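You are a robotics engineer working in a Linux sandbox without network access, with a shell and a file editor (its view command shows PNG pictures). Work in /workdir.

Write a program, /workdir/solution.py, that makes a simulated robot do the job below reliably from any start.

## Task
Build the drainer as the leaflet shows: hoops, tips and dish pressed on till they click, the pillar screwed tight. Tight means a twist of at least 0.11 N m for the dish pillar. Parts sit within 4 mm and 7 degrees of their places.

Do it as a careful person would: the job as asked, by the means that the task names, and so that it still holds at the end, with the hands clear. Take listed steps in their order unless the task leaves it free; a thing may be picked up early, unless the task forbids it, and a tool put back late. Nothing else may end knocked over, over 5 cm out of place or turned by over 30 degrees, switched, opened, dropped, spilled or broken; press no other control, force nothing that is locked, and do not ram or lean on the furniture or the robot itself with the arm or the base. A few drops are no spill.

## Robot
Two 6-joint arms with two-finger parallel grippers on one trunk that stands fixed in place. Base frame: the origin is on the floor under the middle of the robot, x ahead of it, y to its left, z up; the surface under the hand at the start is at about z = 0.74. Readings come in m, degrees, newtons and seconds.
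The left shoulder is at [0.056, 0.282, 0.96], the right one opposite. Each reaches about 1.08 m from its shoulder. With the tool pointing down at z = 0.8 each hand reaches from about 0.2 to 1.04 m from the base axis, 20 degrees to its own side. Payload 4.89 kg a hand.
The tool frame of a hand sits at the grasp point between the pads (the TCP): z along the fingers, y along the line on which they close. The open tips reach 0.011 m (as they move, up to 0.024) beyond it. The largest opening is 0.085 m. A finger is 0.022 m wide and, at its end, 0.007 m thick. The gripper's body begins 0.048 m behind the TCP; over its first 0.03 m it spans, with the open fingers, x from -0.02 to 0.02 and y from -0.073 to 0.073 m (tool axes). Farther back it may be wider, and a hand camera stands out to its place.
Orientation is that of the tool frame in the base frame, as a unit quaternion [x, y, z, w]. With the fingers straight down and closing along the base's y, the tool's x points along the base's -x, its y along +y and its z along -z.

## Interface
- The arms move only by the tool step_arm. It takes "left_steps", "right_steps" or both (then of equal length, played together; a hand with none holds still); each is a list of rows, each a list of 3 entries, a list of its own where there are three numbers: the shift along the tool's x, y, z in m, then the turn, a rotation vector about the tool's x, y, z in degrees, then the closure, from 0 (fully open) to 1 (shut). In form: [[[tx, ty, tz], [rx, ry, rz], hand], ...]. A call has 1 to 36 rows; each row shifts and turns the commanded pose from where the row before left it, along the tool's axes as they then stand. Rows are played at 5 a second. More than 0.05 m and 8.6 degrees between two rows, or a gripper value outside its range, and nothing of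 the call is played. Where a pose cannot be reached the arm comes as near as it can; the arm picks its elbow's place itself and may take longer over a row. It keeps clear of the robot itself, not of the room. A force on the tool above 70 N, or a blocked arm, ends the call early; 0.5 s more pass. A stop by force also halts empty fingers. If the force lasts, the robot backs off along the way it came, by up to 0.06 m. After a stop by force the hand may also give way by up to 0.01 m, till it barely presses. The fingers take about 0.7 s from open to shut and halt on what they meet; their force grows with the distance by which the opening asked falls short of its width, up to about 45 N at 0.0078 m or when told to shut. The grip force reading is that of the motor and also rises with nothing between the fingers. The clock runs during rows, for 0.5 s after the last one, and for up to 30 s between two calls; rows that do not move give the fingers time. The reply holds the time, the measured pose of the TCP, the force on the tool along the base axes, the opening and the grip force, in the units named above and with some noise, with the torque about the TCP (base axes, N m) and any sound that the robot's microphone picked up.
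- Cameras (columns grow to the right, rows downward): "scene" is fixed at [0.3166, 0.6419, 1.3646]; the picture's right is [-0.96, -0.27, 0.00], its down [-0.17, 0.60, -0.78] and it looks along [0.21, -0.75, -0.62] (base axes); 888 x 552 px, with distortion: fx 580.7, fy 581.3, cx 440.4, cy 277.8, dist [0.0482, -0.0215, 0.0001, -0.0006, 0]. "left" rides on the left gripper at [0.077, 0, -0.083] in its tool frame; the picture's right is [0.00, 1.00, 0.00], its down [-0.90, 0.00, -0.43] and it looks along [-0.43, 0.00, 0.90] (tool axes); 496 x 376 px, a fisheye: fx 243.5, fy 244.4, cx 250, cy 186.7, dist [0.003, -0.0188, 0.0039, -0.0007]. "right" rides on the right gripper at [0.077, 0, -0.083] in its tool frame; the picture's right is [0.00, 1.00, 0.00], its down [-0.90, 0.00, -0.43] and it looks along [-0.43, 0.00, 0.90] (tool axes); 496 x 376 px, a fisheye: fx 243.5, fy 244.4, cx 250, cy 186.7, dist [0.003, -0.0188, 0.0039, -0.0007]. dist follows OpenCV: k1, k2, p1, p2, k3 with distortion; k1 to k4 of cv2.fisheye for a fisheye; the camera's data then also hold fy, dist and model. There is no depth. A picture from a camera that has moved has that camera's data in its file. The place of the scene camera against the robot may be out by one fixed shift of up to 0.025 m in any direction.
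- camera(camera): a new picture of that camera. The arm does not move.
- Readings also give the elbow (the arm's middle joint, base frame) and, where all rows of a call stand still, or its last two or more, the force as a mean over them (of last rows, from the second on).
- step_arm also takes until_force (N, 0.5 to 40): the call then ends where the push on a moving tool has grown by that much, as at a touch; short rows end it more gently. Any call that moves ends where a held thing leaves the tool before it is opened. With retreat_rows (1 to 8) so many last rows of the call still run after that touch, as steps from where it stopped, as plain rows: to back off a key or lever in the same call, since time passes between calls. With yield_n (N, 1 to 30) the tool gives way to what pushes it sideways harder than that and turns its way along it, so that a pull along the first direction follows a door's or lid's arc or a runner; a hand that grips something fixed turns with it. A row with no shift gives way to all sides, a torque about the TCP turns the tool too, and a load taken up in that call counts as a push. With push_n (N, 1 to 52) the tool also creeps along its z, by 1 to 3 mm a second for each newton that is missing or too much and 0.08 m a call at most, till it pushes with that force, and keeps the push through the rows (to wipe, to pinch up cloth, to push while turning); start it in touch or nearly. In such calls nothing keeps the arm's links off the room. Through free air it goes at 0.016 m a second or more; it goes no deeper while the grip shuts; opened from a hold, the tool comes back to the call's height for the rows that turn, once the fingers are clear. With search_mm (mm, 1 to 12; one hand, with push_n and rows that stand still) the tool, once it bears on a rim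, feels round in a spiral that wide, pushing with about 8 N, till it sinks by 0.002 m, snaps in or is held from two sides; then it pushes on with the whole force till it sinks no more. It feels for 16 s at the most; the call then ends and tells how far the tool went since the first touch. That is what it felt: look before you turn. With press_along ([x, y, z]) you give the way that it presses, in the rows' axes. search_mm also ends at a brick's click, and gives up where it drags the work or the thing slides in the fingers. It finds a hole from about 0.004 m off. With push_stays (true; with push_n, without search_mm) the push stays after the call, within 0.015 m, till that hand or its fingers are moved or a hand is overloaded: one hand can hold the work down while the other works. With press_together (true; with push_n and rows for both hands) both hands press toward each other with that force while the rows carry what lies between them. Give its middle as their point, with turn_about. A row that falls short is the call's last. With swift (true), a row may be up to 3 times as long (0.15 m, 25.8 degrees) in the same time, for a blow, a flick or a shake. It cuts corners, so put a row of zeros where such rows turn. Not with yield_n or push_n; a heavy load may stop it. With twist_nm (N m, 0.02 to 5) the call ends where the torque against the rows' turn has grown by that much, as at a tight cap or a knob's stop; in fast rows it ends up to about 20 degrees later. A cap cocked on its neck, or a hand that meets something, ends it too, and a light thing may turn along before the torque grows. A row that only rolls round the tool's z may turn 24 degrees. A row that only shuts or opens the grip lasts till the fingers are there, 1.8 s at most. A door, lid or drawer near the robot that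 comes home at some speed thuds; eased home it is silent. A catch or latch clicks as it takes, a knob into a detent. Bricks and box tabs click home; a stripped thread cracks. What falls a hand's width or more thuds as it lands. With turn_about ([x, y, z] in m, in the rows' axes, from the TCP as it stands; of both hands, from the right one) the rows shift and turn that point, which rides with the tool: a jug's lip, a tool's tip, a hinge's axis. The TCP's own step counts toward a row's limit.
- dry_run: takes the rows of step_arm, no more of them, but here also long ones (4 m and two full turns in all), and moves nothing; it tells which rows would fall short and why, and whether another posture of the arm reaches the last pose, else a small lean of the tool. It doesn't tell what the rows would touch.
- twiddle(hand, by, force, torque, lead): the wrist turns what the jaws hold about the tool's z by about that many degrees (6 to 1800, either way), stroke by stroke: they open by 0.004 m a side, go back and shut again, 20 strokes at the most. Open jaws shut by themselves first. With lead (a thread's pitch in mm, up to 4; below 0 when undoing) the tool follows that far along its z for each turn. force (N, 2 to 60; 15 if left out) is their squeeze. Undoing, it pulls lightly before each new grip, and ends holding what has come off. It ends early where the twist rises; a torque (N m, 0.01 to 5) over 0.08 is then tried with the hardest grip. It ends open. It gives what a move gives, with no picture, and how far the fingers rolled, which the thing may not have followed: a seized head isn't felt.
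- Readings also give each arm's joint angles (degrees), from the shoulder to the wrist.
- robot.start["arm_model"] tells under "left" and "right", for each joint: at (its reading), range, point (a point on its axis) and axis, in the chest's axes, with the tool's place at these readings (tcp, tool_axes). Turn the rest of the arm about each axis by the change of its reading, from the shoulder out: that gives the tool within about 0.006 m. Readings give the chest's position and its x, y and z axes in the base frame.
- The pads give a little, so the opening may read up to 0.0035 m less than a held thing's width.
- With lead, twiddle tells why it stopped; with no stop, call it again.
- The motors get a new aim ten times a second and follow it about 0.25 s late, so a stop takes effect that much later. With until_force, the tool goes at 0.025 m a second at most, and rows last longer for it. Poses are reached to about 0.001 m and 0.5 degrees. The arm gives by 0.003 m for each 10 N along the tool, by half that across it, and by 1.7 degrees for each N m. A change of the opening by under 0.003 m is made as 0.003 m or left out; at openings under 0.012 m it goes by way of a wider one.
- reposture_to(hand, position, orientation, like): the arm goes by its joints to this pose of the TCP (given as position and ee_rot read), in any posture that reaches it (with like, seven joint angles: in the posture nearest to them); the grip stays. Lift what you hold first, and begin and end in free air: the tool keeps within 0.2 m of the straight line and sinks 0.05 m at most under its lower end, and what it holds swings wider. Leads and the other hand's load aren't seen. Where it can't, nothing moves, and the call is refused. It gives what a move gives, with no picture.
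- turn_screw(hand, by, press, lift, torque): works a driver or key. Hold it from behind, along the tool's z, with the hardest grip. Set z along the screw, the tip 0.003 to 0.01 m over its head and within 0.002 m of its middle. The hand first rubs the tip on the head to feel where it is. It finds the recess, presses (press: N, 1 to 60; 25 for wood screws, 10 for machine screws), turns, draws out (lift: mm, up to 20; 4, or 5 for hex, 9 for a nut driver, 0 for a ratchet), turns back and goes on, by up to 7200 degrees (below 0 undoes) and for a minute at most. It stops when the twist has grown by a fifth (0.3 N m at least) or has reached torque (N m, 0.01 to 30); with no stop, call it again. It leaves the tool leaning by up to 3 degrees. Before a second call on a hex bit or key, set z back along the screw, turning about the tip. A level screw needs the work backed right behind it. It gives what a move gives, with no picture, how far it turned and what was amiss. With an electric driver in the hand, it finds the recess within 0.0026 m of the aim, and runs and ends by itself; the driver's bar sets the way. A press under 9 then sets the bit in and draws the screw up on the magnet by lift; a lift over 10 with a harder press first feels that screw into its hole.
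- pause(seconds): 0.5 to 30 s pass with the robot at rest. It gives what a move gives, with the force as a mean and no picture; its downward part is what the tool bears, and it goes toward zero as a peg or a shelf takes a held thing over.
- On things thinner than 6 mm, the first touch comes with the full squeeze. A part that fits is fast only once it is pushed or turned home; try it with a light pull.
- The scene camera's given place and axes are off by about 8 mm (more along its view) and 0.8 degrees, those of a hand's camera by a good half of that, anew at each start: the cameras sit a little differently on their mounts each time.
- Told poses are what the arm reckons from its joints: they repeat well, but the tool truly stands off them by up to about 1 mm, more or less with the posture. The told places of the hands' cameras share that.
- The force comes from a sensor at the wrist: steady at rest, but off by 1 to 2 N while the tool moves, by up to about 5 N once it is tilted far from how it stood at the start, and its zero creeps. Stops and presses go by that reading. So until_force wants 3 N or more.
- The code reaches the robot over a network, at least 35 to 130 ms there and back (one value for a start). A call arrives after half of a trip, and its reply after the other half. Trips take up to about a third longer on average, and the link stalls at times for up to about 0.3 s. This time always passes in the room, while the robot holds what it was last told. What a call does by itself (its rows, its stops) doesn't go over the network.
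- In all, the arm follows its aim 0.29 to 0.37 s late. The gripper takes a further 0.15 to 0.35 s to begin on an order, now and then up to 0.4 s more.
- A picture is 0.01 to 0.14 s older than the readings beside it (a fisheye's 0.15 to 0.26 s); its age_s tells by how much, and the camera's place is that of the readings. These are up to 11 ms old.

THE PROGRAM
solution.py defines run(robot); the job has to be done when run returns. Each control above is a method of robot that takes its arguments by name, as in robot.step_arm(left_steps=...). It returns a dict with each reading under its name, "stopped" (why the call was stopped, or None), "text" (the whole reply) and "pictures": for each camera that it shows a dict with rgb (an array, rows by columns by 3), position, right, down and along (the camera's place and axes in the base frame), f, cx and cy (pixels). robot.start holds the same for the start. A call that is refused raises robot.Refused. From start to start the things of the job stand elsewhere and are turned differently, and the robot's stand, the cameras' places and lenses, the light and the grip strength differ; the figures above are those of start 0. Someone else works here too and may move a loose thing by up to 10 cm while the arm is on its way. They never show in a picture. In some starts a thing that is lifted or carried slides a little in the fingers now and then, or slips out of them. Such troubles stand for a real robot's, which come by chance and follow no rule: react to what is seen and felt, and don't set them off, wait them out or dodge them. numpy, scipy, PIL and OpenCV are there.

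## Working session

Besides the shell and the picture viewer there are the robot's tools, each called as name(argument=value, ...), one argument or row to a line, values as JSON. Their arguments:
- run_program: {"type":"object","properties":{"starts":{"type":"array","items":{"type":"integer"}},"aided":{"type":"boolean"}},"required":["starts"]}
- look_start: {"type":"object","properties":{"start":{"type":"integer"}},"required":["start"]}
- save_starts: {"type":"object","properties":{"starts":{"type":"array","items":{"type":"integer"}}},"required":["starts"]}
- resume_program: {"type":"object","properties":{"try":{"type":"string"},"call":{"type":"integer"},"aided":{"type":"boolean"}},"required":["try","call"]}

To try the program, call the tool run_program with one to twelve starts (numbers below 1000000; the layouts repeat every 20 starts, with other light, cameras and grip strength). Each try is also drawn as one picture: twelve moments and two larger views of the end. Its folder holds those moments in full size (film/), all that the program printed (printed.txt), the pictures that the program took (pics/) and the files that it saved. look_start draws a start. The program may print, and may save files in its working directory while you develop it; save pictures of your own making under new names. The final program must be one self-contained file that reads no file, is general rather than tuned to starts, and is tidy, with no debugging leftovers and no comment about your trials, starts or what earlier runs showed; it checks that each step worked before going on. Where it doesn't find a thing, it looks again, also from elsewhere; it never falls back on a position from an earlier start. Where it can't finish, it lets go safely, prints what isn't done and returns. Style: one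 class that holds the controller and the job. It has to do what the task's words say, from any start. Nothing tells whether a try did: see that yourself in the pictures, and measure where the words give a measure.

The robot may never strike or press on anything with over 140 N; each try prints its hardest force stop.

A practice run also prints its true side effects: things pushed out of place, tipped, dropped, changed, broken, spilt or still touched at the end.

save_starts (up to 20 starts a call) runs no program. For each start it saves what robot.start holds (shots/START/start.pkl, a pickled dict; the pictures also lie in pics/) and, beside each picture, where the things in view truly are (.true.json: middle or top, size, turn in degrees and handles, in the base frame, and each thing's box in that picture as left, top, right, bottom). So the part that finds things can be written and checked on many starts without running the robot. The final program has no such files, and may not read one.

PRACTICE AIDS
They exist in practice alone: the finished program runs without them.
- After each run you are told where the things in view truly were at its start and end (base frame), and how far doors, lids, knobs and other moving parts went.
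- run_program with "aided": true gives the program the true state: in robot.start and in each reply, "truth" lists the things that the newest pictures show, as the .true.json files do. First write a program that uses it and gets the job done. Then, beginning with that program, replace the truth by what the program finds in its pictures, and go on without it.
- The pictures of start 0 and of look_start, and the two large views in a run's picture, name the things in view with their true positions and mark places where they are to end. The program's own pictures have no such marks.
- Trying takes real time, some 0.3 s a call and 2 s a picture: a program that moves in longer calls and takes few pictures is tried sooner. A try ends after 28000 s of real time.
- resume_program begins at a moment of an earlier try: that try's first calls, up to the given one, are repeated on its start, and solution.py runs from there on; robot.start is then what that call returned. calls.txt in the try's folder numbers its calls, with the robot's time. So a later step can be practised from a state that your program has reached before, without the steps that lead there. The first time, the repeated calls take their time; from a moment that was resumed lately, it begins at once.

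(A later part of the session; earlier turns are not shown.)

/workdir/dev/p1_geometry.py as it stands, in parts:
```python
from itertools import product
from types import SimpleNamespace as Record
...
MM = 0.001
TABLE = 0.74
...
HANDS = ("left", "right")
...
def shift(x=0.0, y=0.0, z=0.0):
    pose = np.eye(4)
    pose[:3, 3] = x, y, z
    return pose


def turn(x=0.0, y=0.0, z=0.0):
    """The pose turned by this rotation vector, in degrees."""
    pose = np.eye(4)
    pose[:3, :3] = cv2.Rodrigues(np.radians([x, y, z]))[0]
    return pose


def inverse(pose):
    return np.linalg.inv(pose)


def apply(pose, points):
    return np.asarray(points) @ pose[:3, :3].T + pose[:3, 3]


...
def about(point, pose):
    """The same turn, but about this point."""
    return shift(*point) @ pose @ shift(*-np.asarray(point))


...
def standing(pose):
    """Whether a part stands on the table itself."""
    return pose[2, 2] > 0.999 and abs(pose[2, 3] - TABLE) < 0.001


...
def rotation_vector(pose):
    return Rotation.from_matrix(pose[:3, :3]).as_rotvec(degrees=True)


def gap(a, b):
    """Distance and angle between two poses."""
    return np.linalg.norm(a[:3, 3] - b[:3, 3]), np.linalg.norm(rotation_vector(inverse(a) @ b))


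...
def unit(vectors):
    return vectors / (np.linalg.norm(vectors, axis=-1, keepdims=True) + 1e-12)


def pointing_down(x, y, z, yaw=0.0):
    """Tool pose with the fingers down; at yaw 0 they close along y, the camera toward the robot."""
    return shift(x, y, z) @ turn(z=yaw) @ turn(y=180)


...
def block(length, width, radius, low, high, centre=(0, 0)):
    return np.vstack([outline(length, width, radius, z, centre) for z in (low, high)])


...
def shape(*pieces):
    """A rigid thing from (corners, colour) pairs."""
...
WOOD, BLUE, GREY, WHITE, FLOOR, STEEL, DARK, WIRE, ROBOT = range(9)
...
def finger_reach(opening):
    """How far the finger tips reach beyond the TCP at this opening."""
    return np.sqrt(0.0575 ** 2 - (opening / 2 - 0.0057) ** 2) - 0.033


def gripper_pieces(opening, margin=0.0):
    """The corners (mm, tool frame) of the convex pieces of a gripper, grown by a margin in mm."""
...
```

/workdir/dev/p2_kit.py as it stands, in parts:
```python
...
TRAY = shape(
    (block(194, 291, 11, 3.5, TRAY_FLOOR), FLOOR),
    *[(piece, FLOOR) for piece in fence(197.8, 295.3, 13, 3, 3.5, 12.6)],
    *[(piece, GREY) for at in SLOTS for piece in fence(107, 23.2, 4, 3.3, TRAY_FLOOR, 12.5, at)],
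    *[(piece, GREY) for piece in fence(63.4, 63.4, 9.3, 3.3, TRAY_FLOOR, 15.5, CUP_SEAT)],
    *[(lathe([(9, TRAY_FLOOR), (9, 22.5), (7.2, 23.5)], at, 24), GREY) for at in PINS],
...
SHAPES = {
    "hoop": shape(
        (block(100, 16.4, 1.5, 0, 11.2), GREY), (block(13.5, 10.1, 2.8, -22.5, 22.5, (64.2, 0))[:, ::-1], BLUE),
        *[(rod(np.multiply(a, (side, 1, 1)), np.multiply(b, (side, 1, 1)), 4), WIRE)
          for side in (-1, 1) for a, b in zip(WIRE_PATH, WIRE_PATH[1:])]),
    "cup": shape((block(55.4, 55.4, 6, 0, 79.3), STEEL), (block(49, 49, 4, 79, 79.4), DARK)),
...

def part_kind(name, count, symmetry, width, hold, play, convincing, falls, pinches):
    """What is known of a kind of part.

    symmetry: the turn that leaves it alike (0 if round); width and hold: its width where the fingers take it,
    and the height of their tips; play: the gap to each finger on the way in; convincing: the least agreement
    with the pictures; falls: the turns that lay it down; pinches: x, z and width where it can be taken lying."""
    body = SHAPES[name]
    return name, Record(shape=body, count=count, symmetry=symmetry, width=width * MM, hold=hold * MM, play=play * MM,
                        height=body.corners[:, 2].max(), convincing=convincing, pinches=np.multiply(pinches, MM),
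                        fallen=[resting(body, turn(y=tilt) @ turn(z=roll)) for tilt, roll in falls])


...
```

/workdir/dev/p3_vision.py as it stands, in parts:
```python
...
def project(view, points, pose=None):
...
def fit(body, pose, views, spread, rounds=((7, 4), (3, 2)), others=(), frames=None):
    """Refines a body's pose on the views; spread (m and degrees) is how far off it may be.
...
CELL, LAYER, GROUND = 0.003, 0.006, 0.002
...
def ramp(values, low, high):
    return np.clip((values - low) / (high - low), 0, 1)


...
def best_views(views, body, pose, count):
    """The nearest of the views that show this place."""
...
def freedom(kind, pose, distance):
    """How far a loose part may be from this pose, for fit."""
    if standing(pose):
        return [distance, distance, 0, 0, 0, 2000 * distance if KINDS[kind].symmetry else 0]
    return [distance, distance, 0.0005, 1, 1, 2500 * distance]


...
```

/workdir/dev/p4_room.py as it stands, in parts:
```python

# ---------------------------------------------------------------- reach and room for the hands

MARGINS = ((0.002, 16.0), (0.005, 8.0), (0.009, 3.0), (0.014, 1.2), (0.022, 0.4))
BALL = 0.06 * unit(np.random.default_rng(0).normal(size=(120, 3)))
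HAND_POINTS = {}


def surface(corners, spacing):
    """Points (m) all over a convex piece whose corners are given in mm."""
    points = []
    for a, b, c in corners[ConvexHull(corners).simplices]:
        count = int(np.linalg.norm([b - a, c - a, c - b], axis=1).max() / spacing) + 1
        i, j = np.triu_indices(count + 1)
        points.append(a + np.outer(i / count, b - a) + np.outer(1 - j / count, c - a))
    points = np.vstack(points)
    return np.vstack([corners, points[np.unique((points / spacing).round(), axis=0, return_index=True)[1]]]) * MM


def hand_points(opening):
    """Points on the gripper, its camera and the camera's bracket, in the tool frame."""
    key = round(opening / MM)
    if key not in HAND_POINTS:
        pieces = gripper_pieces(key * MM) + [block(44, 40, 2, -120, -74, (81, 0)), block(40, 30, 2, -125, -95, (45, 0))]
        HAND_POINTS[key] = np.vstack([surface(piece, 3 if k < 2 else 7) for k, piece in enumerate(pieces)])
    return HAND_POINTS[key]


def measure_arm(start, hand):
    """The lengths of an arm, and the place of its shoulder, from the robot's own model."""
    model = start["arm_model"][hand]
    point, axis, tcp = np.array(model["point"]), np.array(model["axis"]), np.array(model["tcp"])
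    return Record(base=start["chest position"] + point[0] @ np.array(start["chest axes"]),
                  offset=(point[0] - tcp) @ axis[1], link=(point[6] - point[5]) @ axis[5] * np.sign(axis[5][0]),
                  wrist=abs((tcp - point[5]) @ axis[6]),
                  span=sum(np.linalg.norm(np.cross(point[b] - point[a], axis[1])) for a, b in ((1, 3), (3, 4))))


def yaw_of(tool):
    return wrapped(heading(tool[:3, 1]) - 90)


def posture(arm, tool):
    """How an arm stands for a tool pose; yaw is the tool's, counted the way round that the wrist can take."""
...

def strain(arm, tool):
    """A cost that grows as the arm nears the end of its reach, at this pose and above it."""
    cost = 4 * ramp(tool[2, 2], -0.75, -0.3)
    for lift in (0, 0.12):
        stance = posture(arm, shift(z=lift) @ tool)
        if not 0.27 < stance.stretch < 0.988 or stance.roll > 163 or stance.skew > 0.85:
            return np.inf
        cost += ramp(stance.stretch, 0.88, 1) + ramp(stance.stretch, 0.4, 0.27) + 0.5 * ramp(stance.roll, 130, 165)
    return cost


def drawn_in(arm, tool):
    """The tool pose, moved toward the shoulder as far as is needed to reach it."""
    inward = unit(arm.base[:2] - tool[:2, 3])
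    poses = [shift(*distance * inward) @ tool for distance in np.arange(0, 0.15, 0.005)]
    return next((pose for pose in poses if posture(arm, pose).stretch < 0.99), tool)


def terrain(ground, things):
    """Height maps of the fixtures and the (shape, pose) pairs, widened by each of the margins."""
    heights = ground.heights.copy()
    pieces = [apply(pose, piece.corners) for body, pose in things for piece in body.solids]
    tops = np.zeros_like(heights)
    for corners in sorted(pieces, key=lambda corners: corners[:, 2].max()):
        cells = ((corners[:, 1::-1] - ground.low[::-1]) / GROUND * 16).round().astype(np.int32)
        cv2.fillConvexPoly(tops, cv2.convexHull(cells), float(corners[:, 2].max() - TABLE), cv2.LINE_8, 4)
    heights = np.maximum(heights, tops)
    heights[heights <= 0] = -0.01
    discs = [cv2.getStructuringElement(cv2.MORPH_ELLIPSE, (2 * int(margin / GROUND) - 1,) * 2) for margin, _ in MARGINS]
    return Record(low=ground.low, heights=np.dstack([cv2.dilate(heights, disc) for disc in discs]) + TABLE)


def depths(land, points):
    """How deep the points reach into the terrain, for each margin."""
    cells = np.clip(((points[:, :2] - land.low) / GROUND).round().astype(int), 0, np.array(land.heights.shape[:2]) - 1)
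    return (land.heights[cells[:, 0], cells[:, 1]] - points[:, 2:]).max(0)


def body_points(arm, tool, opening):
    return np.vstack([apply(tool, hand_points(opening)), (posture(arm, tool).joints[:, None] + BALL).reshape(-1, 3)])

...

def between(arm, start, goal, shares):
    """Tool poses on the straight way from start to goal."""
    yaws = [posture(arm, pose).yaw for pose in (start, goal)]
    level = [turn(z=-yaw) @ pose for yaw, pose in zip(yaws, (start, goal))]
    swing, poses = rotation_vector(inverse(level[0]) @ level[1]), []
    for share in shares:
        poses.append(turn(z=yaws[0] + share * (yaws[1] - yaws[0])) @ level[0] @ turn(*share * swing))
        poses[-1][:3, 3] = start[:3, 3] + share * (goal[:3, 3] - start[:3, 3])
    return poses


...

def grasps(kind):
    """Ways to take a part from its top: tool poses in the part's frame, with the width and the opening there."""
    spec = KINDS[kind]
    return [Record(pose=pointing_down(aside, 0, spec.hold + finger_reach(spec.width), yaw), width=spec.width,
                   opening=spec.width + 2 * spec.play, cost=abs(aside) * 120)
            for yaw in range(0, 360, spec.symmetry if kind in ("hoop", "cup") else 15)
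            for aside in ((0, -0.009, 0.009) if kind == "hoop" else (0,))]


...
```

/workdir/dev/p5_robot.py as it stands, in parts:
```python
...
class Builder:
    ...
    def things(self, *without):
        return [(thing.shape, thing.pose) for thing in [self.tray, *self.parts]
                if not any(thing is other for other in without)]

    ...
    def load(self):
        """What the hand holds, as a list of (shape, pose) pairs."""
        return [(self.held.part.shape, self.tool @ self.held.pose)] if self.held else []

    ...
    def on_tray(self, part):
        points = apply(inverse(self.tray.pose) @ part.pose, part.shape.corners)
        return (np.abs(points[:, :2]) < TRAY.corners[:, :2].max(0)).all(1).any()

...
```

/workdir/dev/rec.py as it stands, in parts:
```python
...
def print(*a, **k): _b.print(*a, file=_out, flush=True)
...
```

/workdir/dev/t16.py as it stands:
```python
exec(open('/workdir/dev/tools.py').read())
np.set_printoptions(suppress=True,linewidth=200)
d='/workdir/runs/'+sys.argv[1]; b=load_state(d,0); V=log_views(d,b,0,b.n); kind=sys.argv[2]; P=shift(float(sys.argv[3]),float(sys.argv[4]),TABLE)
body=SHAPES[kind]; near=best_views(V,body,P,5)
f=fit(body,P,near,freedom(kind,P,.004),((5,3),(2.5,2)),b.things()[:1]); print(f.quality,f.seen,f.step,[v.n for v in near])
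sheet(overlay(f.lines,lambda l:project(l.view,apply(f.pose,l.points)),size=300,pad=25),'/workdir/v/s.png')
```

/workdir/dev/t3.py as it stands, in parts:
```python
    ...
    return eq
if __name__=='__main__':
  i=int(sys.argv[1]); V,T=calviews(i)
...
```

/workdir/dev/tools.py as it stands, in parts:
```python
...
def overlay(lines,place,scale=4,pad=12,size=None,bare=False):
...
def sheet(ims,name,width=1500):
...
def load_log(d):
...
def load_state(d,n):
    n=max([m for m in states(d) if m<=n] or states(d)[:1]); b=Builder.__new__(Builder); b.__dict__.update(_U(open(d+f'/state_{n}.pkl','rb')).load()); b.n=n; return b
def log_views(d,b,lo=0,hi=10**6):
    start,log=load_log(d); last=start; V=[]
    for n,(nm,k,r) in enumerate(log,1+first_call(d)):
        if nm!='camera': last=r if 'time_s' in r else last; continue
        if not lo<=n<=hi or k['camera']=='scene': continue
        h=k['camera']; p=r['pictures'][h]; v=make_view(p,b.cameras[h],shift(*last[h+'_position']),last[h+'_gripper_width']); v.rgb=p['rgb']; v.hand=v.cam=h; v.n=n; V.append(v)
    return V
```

View /workdir/v/s.png

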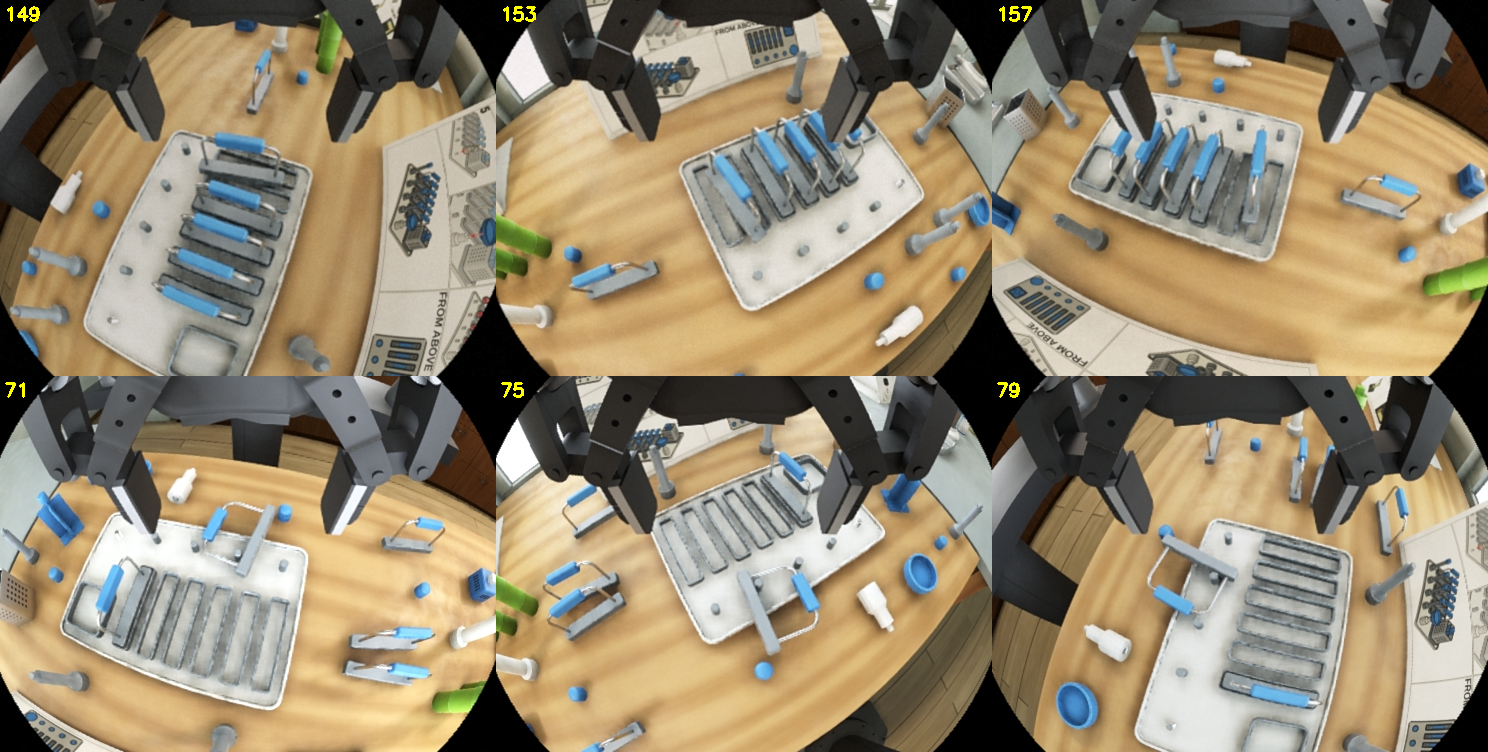

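```bash
cd /workdir; head -24 runs/009_start15/log.txt | cut -c1-100; tail -12 runs/009_start15/log.txt | cut -c1-150; python dev/t16.py 009_start15 hoop 0.866 0.009 >/dev/null; python - <<'E'
exec(open('/workdir/dev/tools.py').read())
d='/workdir/runs/009_start15'; b=load_state(d,0); V=log_views(d,b,0,b.n); body=SHAPES['hoop']; ims=[]
P=shift(.866,.009,TABLE)@turn(z=76)
for P in (P,[p for p in b.parts if p.kind=='hoop' and p.pose[0,3]>.83][0].pose):
    near=best_views(V,body,P,5); f=fit(body,P,near,freedom('hoop',P,.004),((5,3),(2.5,2)),b.things()[:1]); print(f.quality,f.seen,f.step,[v.n for v in near])
    ims+=overlay(f.lines,lambda l:project(l.view,apply(f.pose,l.points)),size=300,pad=25)
sheet(ims,'/workdir/v/s.png')
E
```

```text
tray (array([ 0.685, -0.117,  0.737]), np.float64(0.82))
calibrated right [-0.7 -0.5 -4.1] [ 0.6896 -0.1191  0.74  ] 0.81
calibrated left [-0.5  6.1  0.9] [ 0.6901 -0.1196  0.74  ] 0.72
  part divider [ 0.499 -0.224  0.74 ] 0.96 tilt 0
  part peg [ 0.654 -0.323  0.74 ] 0.95 tilt 0
  part tip [ 0.527 -0.135  0.74 ] 0.94 tilt 0
  part tip [0.513 0.059 0.74 ] 0.93 tilt 0
  part dish [ 0.525 -0.39   0.74 ] 0.93 tilt 0
  part tip [ 0.721 -0.358  0.74 ] 0.92 tilt 0
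  part hoop [0.641 0.172 0.74 ] 0.91 tilt 0
  part hoop [0.698 0.172 0.74 ] 0.91 tilt 0
  part hoop [0.539 0.157 0.74 ] 0.9 tilt 0
  part hoop [0.867 0.009 0.74 ] 0.9 tilt 0
  part hoop [0.587 0.149 0.74 ] 0.88 tilt 0
  part hoop [0.813 0.082 0.74 ] 0.88 tilt 0
  part tip [0.474 0.116 0.74 ] 0.86 tilt 0
  part peg [ 0.78  -0.307  0.74 ] 0.83 tilt 0
  part cup [ 0.616 -0.401  0.74 ] 0.81 tilt 0
  part peg [ 0.932 -0.397  0.74 ] 0.8 tilt 0
  part peg [ 0.797 -0.438  0.74 ] 0.77 tilt 0
  part pillar [ 0.419 -0.028  0.754] 0.9 tilt 91
== checkpoint 45
pick hoop right [0.641 0.172 0.74 ] yaw -77 to 0 lean 0 cost 1.4 t 80.3
   confirm hoop 0.94 263 [-0.1 -0.2  0. ]
   tray 0.77 5681 [ 0.16  0.13  0.09 -0.11 -0.06 -0.01]
   confirm hoop 0.94 724 [0.3 0.1 0. ]
== checkpoint 174
Mishap: no hand can get at the hoop
== checkpoint 174
search [ 0.762 -0.047] {}
   tray 0.76 10073 [-0.07 -0.    0.22 -0.1  -0.06  0.01]
   confirm hoop 0.93 908 [-0.2  0.2  0. ]
== checkpoint 185
Mishap: no hand can get at the hoop
== checkpoint 185
Not done: hoop, cup, divider, pillar, dish, peg, peg, peg, peg, tip, tip, tip, tip
0.9005245536362974 1030.5750522791532 [ 2.31038196e-04  1.12227777e-03  0.00000000e+00  0.00000000e+00
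  0.00000000e+00 -5.65806922e-01] [42, 16, 36, 22, 32]
0.9012954492664972 1033.6767567088837 [-0.00075464  0.00108202  0.          0.          0.         -0.02585697] [42, 16, 36, 22, 32]
```

View /workdir/v/s.png

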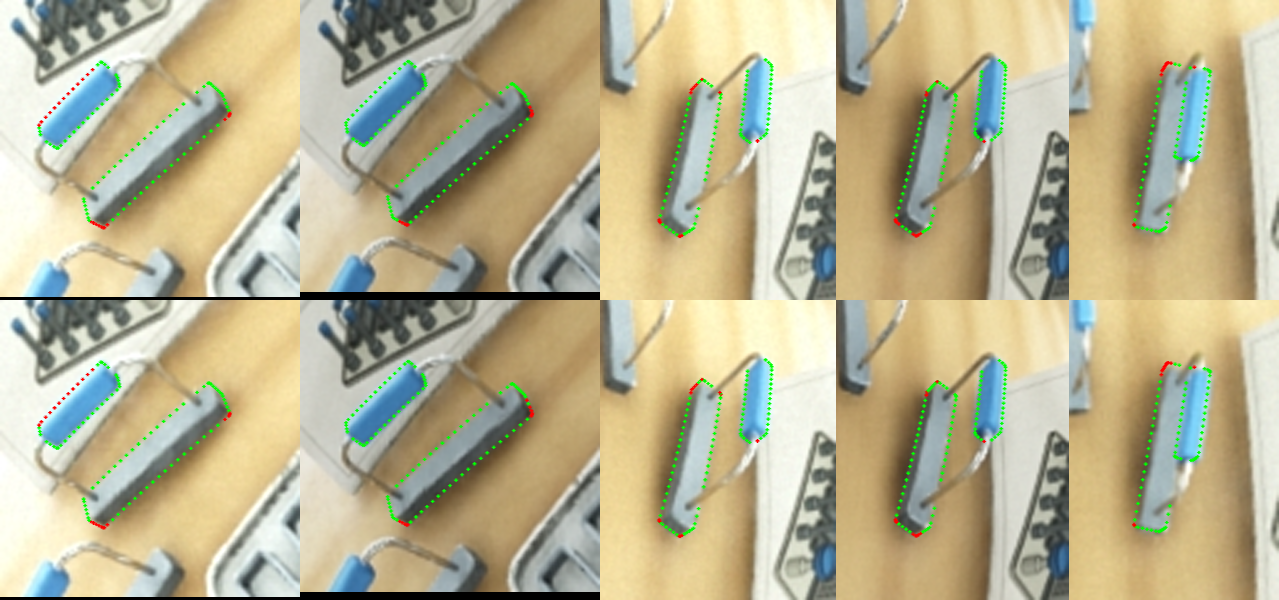

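```bash
cd /workdir; python - <<'E'
exec(open('/workdir/dev/tools.py').read())
np.set_printoptions(suppress=True,linewidth=200)
d='/workdir/runs/009_start15'; b=load_state(d,121); p=[p for p in b.parts if p.kind=='hoop' and not p.site][0]; print(b.on_tray(p),standing(p.pose))
print(b.arms['left'])
for h in HANDS:
  for w in grasps('hoop'):
    T=p.pose@w.pose; print(h,round(yaw_of(T)),[ (round(s.stretch,3),round(s.roll)) for s in [posture(b.arms[h],shift(z=l)@T) for l in (0,.06,.12)]],strain(b.arms[h],T))
s=pickle.load(open('/workdir/shots/15/start.pkl','rb')); print(s['arm_model']['left']['range'], s['left_position'], s['left_joint angles'], posture(b.arms['left'],pointing_down(*s['left_position'])).stretch)
s,log=load_log('/workdir/runs/008_start6')
b=load_state('/workdir/runs/008_start6',390)
for n in (392,393,394,395):
    r=log[n][2]; T=shift(*r['left_position']); T[:3,:3]=Rotation.from_quat(r['left_ee_rot']).as_matrix(); print(r['left_position'],r['left_joint angles'],posture(b.arms['left'],T).stretch)
E
```

```text
False True
namespace(base=array([0.059832, 0.420224, 0.9599  ]), offset=np.float64(0.13405924), link=np.float64(0.10000876000000002), wrist=np.float64(0.24198826), span=np.float64(0.8170238487204562))
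left 75 [(np.float64(0.982), 94), (np.float64(0.993), 94), (np.float64(1.01), 94)] inf
left 75 [(np.float64(0.984), 94), (np.float64(0.996), 94), (np.float64(1.013), 94)] inf
left 75 [(np.float64(0.979), 93), (np.float64(0.991), 93), (np.float64(1.008), 93)] inf
left -105 [(np.float64(0.982), 86), (np.float64(0.993), 86), (np.float64(1.01), 86)] inf
left -105 [(np.float64(0.984), 86), (np.float64(0.996), 86), (np.float64(1.013), 86)] inf
left -105 [(np.float64(0.979), 87), (np.float64(0.991), 87), (np.float64(1.008), 87)] inf
right 75 [(np.float64(0.991), 56), (np.float64(1.003), 56), (np.float64(1.02), 56)] inf
right 75 [(np.float64(0.984), 56), (np.float64(0.996), 56), (np.float64(1.012), 56)] inf
right 75 [(np.float64(0.999), 55), (np.float64(1.01), 55), (np.float64(1.027), 55)] inf
right -105 [(np.float64(0.991), 124), (np.float64(1.003), 124), (np.float64(1.02), 124)] inf
right -105 [(np.float64(0.984), 124), (np.float64(0.996), 124), (np.float64(1.012), 124)] inf
right -105 [(np.float64(0.999), 125), (np.float64(1.01), 125), (np.float64(1.027), 125)] inf
[[-170.0, 170.0], [-95.0, 112.0], [0.0, 0.0], [2.0, 164.0], [-66.0, 273.0], [-170.0, 170.0], [-175.0, 175.0]] [0.5525, 0.0941, 1.0219] [20.4, 13.5, 0.0, 92.8, 106.2, 90.0, 20.4] 0.6906656205683891Traceback (most recent call last):
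  File "<stdin>", line 12, in <module>
KeyError: 'left_position'
```

```bash
cd /workdir; cat > dev/drops.py <<'E'
# own physics model: where does a hoop end up that slips out somewhere on a logged carry?
exec(open('/workdir/dev/tools.py').read())
import mujoco
def pq(T): q=Rotation.from_matrix(T[:3,:3]).as_quat(); return 'pos="%f %f %f" quat="%f %f %f %f"'%(*T[:3,3],q[3],*q[:3])
BODIES={'tray':TRAY,**SHAPES}
ASSETS=''.join('<mesh name="%s%d" vertex="%s"/>'%(k,i,' '.join('%.5f'%v for v in s.corners.ravel())) for k,b in BODIES.items() for i,s in enumerate(b.solids))
def geoms(k,wire=1500): return ''.join('<geom type="mesh" mesh="%s%d" density="%d"/>'%(k,i,wire if s.colour==WIRE else 1000) for i,s in enumerate(BODIES[k].solids))
def settle(b,part,pose,vel,spin,wire=1500,mu=.6):
    free=[p for p in b.parts if not p.site and p is not part and np.linalg.norm((p.pose-pose)[:2,3])<.16 and standing(p.pose)]
    fixed=[b.tray]+[p for p in b.parts if p.site]
    xml='<mujoco><option timestep="0.002" cone="elliptic"/><default><geom friction="%f .005 .0001" solref=".006 .8"/></default><asset>%s</asset><worldbody><geom type="plane" size="2 2 .1" pos="0 0 .74"/>'%(mu,ASSETS)
    xml+='<body %s><freejoint/>%s</body>'%(pq(pose),geoms(part.kind,wire))
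    xml+=''.join('<body %s><freejoint/>%s</body>'%(pq(p.pose),geoms(p.kind,wire)) for p in free)
    xml+=''.join('<body %s>%s</body>'%(pq(p.pose),geoms(p.kind)) for p in fixed)+'</worldbody></mujoco>'
    m=mujoco.MjModel.from_xml_string(xml); d=mujoco.MjData(m); d.qvel[:3]=vel; d.qvel[3:6]=spin
    mujoco.mj_step(m,d,800); out=[]
    for i,p in enumerate([part]+free):
        T=shift(*d.qpos[7*i:7*i+3]); T[:3,:3]=Rotation.from_quat(d.qpos[7*i+3:7*i+7][[1,2,3,0]]).as_matrix()
        if i==0 or gap(T,p.pose)[0]>.002: out.append(([q is p for q in b.parts].index(True),T))
    return out
def label(b,T):
    tilt=np.degrees(np.arccos(T[2,2].clip(-1,1))); p=Record(pose=T,shape=SHAPES['hoop'])
    low=apply(T,p.shape.corners)[:,2].min()-TABLE
    return ('tray' if b.on_tray(p) else 'table')+('-high' if low>.02 else '')+'-'+('up' if tilt<8 else 'lean' if tilt<65 else 'flat' if tilt<115 else 'over')
if __name__=='__main__':
    from collections import Counter
    rng=np.random.default_rng(0); cases=[]; C=Counter()
    for d in sorted(glob.glob('/workdir/runs/009_start*')):
        start,log=load_log(d)
        for blk in open(d+'/log.txt').read().split('== checkpoint ')[1:]:
            if not blk.split('\n')[1].startswith('pick hoop') or 'Mishap' in blk: continue
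            n=int(blk.split()[0]); b=load_state(d,n); c=[i for i in range(n+1,len(log)) if log[i][0]=='camera'][1]
            h=log[c][1]['camera']; r=log[c-1][2]; T=shift(*r[h+'_position']); T[:3,:3]=Rotation.from_quat(r[h+'_ee_rot']).as_matrix()
            part=min([p for p in b.parts if p.kind=='hoop' and not p.site],key=lambda p:np.linalg.norm((p.pose-T)[:2,3])); G=inverse(T)@part.pose
            P=[T]
            for t,w,_ in log[c+1][1][h+'_steps']: P.append(P[-1]@shift(*t)@turn(*w))
            for k in rng.uniform(2,len(P)-1.01,5):
                A,B=P[int(k)],P[int(k)+1]; rv=rotation_vector(inverse(A)@B); pose=shift(*(B-A)[:3,3]*(k%1))@A@turn(*rv*(k%1))@G
                res=settle(b,part,pose,(B-A)[:3,3]*5*rng.uniform(.6,1)+rng.normal(size=3)*.01,np.radians(rv*5)*[1,1,-1]+rng.normal(size=3)*.3,rng.choice([1500,7800]))
                cases.append((d,n,res)); C[label(b,res[0][1])+'+others'*(len(res)>1)]+=1
    print(sorted(C.items(),key=lambda x:-x[1])); pickle.dump(cases,open('/workdir/dev/drops.pkl','wb'))
E
time python dev/drops.py
```

```text
[('tray-up', 93), ('tray-flat', 91), ('table-flat', 54), ('table-up', 45), ('tray-lean', 26), ('table-flat+others', 9), ('table-lean', 4), ('tray-flat+others', 3)]
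real	0m17.583s
user	0m16.782s
sys	0m0.672s
```

```bash
cd /workdir; cp -r dev /tmp/dev_009; python - <<'E'
p='dev/p4_room.py'; s=open(p).read()
head='''

# ---------------------------------------------------------------- reach and room for the hands

MARGINS, WEIGHTS = np.array([(0.002, 16.0), (0.005, 8.0), (0.009, 3.0), (0.014, 1.2), (0.022, 0.4)]).T
BLOCKED = 24.0
JOINT_RADIUS = 0.06
RELIEF = np.array([0.13, 0.12])


def surface(corners, spacing):
    """Points all over the convex hull of these corners."""
    points = []
    for a, b, c in corners[ConvexHull(corners).simplices]:
        count = int(np.linalg.norm([b - a, c - a, c - b], axis=1).max() / spacing) + 1
        i, j = np.triu_indices(count + 1)
        points.append(a + np.outer(i / count, b - a) + np.outer(1 - j / count, c - a))
    points = np.vstack([corners, *points])
    return points[np.unique((points / spacing).round(), axis=0, return_index=True)[1]]


def skin(body):
    if not hasattr(body, "skin"):
        body.skin = np.vstack([surface(piece.corners, 0.0025 + piece.radius / 60) for piece in body.solids])
    return body.skin


def widened(heights, cell):
    """A height map widened by each of the margins."""
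    sizes = 2 * (MARGINS / cell).round().astype(int) - 1
    return np.dstack([cv2.dilate(heights, cv2.getStructuringElement(cv2.MORPH_ELLIPSE, (n, n))) for n in sizes])


@cache
def hand_model(millimetres):
    """The gripper at an opening, with its camera: points on it, and a map of how far it reaches along its z."""
    pieces = gripper_pieces(millimetres * MM) + [block(44, 40, 2, -120, -74, (81, 0)), block(40, 30, 2, -125, -95, (45, 0))]
    relief = np.full((2 * RELIEF / MM).round().astype(int), -1, np.float32)
    for piece in pieces:
        points = surface(piece * MM, 0.0009)
        np.maximum.at(relief, tuple(((points[:, :2] + RELIEF) / MM).round().astype(int).T), points[:, 2])
    relief = cv2.morphologyEx(relief, cv2.MORPH_CLOSE, np.ones((3, 3)))
    return Record(points=np.vstack([surface(piece * MM, 0.007) for piece in pieces]), corners=np.vstack(pieces) * MM,
                  relief=widened(relief, MM) + np.minimum(MARGINS, 0.006).astype(np.float32))


def hand_at(opening):
    return hand_model(round(opening / MM))


def lowest(tool, opening):
    """The height of the hand's lowest point."""
    return apply(tool, hand_at(opening).corners)[:, 2].min()


def backed(tool, opening, height):
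    """The tool pose drawn back along the fingers till the whole hand is above this height."""
    return tool @ shift(z=max(height - lowest(tool, opening), 0) / tool[2, 2])


def swept(points, tool, *openings):
    """How deep the points reach, for each margin, into the way of a hand that comes along its fingers to this pose."""
    local = (points - tool[:3, 3]) @ tool[:3, :3]
    local = local[(np.abs(local[:, :2]) < RELIEF - MM).all(1) & (local[:, 2] < 0.032)]
    cells = tuple(((local[:, :2] + RELIEF) / MM).round().astype(int).T)
    return np.max([(hand_at(opening).relief[cells] - local[:, 2:]).max(0, initial=-1) for opening in openings], 0)


'''
a=s.index("def measure_arm"); b=s.index("def strain(")
mid=s[a:b]
tail='''def strain(arm, tool):
    """A cost that grows as the arm nears the end of its reach, at this pose and on the way to it."""
    cost = 4 * ramp(tool[2, 2], -0.75, -0.3)
    for pose, limit in ((tool, 0.99), (tool @ shift(z=-0.05), 0.996), (shift(z=0.12) @ tool, 1.03)):
        stance = posture(arm, pose)
        if not 0.27 < stance.stretch < limit or stance.roll > 163 or stance.skew > 0.85:
            return np.inf
        cost += 0.7 * (ramp(stance.stretch, 0.88, 1) + ramp(stance.stretch, 0.4, 0.27) + ramp(stance.roll, 130, 200))
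    return cost + 8 * ramp(stance.stretch, 0.985, 1.03)


def drawn_in(arm, tool):
    """The tool pose, moved toward the shoulder as far as is needed to reach it."""
    inward = unit(arm.base[:2] - tool[:2, 3])
    poses = (shift(*distance * inward) @ tool for distance in np.arange(0, 0.15, 0.004))
    return next((pose for pose in poses if posture(arm, pose).stretch < 0.992), tool)


def terrain(ground, things):
    """The fixtures and the (shape, pose) pairs: as height maps for each margin, and as points on their surfaces."""
    tops = np.zeros_like(ground.heights)
    pieces = [apply(pose, piece.corners) for body, pose in things for piece in body.solids]
    for corners in sorted(pieces, key=lambda corners: corners[:, 2].max()):
        cells = ((corners[:, 1::-1] - ground.low[::-1]) / GROUND * 16).round().astype(np.int32)
        cv2.fillConvexPoly(tops, cv2.convexHull(cells), float(corners[:, 2].max() - TABLE), cv2.LINE_8, 4)
    heights = np.maximum(ground.heights, tops)
    heights[heights <= 0] = -0.01
    filled = ground.heights[::3, ::3, None] > np.arange(0.001, 0.3, 0.012)
    shell = np.argwhere(filled & ~ndimage.binary_erosion(filled)) * (3 * GROUND, 3 * GROUND, 0.012)
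    points = np.vstack([shell + (*ground.low + GROUND, TABLE + 0.012), *[apply(pose, skin(body)) for body, pose in things]])
    return Record(low=ground.low, heights=widened(heights, GROUND) + TABLE, points=points, near={})


def depths(land, points):
    """How deep the points reach into the terrain, for each margin."""
    cells = np.clip(((points[:, :2] - land.low) / GROUND).round().astype(int), 0, np.array(land.heights.shape[:2]) - 1)
    return (land.heights[cells[:, 0], cells[:, 1]] - points[:, 2:]).max(0)


def nearness(deep):
    deep = np.maximum(deep, 0)
    return WEIGHTS @ (np.minimum(deep / 0.008, 1) + deep) + BLOCKED * (deep[0] > 0.0012)


def crowding(land, tool, way):
    """A cost that grows as a hand that comes to this pose, and shuts there, gets near to things."""
    if lowest(tool, way.width) < TABLE + 0.0012:
        return np.inf
    key = tuple((tool[:3, 3] / 0.03).round())
    if key not in land.near:
        off = land.points - np.multiply(key, 0.03)
        land.near[key] = land.points[np.hypot(off[:, 0], off[:, 1]) < np.clip(0.1 + 3 * off[:, 2], 0.075, 0.3)]
    return nearness(swept(land.near[key], tool, way.opening, way.width))


def wrist_points(arm, tool):
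    """Points round the joints of the wrist."""
    ball = JOINT_RADIUS * unit(np.array([way for way in product((-1, -0.4, 0.4, 1), repeat=3)]))
    return (posture(arm, tool).joints[:, None] + ball).reshape(-1, 3)


def arm_cost(land, arm, tool):
    cost = strain(arm, tool)
    return cost + nearness(depths(land, wrist_points(arm, tool))) if cost < np.inf else cost


'''
a=s.index("def between"); b=s.index("def grasps")
tail+=s[a:b]
tail+='''def grasps(kind, lean=0):
    """Ways to take a part from its top: tool poses in the part's frame, with the width and the opening there."""
    spec = KINDS[kind]
    tilt = about((0, 0, finger_reach(spec.width) - 0.012), turn(y=lean))
    return [Record(pose=pointing_down(aside, 0, spec.hold + finger_reach(spec.width), yaw) @ tilt, width=spec.width,
                   opening=spec.width + 2 * spec.play, cost=abs(aside) * 120 + abs(lean) / 20)
            for yaw in range(0, 360, spec.symmetry if kind in ("hoop", "cup") else 15)
            for aside in ((0, -0.009, 0.009) if kind == "hoop" else (0,))]


def pinches(part):
    """Ways to take a part across one of its bars, from any side that faces up."""
    ways = []
    for bar in KINDS[part.kind].bars:
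        up = (part.pose @ bar.frame)[2, :3]
        rolls = bar.rolls or np.degrees(np.arctan2(-up[1], up[2])) + np.array([0, -30, 30, -60, 60, -90, 90, 135, -135, 180])
        for roll, lean, flip in product(rolls, range(-60, 61, 15), (0, 180)):
            side = bar.frame @ turn(x=roll)
            tool = turn(y=lean) @ pointing_down(0, 0, 0, flip) @ shift(z=0.012 - finger_reach(bar.width))
            facing = (part.pose @ side @ tool)[2]
            if facing[2] > -0.45 or abs(facing[1]) > 0.55:
                continue
            deepest = -lowest(tool, bar.width)
            for bite, play in product((0.0035, 0.0055, 0.008, 0.012), (0.006, 0.003)):
                pose = side @ shift(z=deepest - bite) @ tool
                if swept(skin(part.shape), pose, bar.width + 2 * play)[0] <= 0:
                    ways.append(Record(pose=pose, width=bar.width, opening=bar.width + 2 * play,
                                       cost=bar.cost + 0.03 / bite + 0.02 / play + 2 * abs(facing[1]) - 5.5))
    return ways
'''
open(p,'w').write(head+mid+tail)

p='dev/p1_geometry.py'; s=open(p).read()
s=s.replace("from itertools import product","from functools import cache\nfrom itertools import product"); open(p,'w').write(s)

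p='dev/p2_kit.py'; s=open(p).read()
s=s[:s.index("def part_kind")]+'''def bar(x, z, width, cost=0.0, rolls=None, level=False):
    """A place where a part can be pinched, along the part's z or else level; rolls name the sides of a flat one."""
    return Record(frame=shift(x * MM, 0, z * MM) @ turn(y=0 if level else -90), width=width * MM, cost=cost, rolls=rolls)


def part_kind(name, count, symmetry, width, hold, play, convincing, falls, bars):
    """What is known of a kind of part.

    symmetry: the turn that leaves it alike (0 if round); width and hold: its width where the fingers take it,
    and the height of their tips; play: the gap to each finger on the way in; convincing: the least agreement
    with the pictures; falls: the turns that lay it down; bars: where else it can be taken."""
    body = SHAPES[name]
    return name, Record(shape=body, count=count, symmetry=symmetry, width=width * MM, hold=hold * MM, play=play * MM,
                        height=body.corners[:, 2].max(), convincing=convincing, bars=bars,
                        fallen=[resting(body, turn(y=tilt) @ turn(z=roll)) for tilt, roll in falls])


def resting(body, attitude):
    """The pose in which a body, so turned, just touches the plane z = 0, with its middle over the origin."""
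    pose = attitude @ shift(*-body.middle)
    return shift(z=-apply(pose, body.corners)[:, 2].min()) @ pose


HOOP_BARS = [*[bar(x, z, 4, 2) for x in (-41.5, 41.5) for z in (22, 31, 40)],
             *[bar(x, 64.2, 10, 0, (0,), True) for x in (-12, 0, 12)],
             *[bar(x, 5.6, 16.4, 2, (0, 180), True) for x in (-40, 0, 40)],
             *[bar(x, 5.6, 11.2, 3, (-90, 90), True) for x in (-24, 0, 24)], bar(0, 64.2, 13.5, 3, (-90, 90), True)]
KINDS = dict([
    part_kind("hoop", 6, 180, 10, 52, 5, 0.5, [(93, 90)], HOOP_BARS),
    part_kind("cup", 1, 90, 55.4, 55, 7, 0.5, [(90, 0)], [bar(0, z, 55.4, 0, (0, 90, 180, 270)) for z in (35, 55)]),
    part_kind("divider", 1, 90, 15.6, 77, 6, 0.55, [(90, 0), (101.5, 45)], [bar(0, z, 15.6) for z in (87, 91, 95)]),
    part_kind("pillar", 1, 0, 18.9, 37, 6, 0.6, [(90, 0)], [bar(0, 13, 29.4), bar(0, 19, 29.4), bar(0, 47, 18.9, 1)]),
    part_kind("dish", 1, 0, 56.8, 10, 7, 0.62, [(180, 0), (45, 0)], [bar(0, 21, 56.8)]),
    part_kind("peg", 4, 0, 14.2, 57, 7, 0.5, [(95, 0)], [bar(0, z, 14.4) for z in (42, 56, 70)]),
    part_kind("tip", 4, 0, 18.8, 3.5, 6, 0.65, [(90, 0)], [bar(0, z, 18.8) for z in (6, 10, 14)])])
'''
open(p,'w').write(s)
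E
```

```text
(no output)
```

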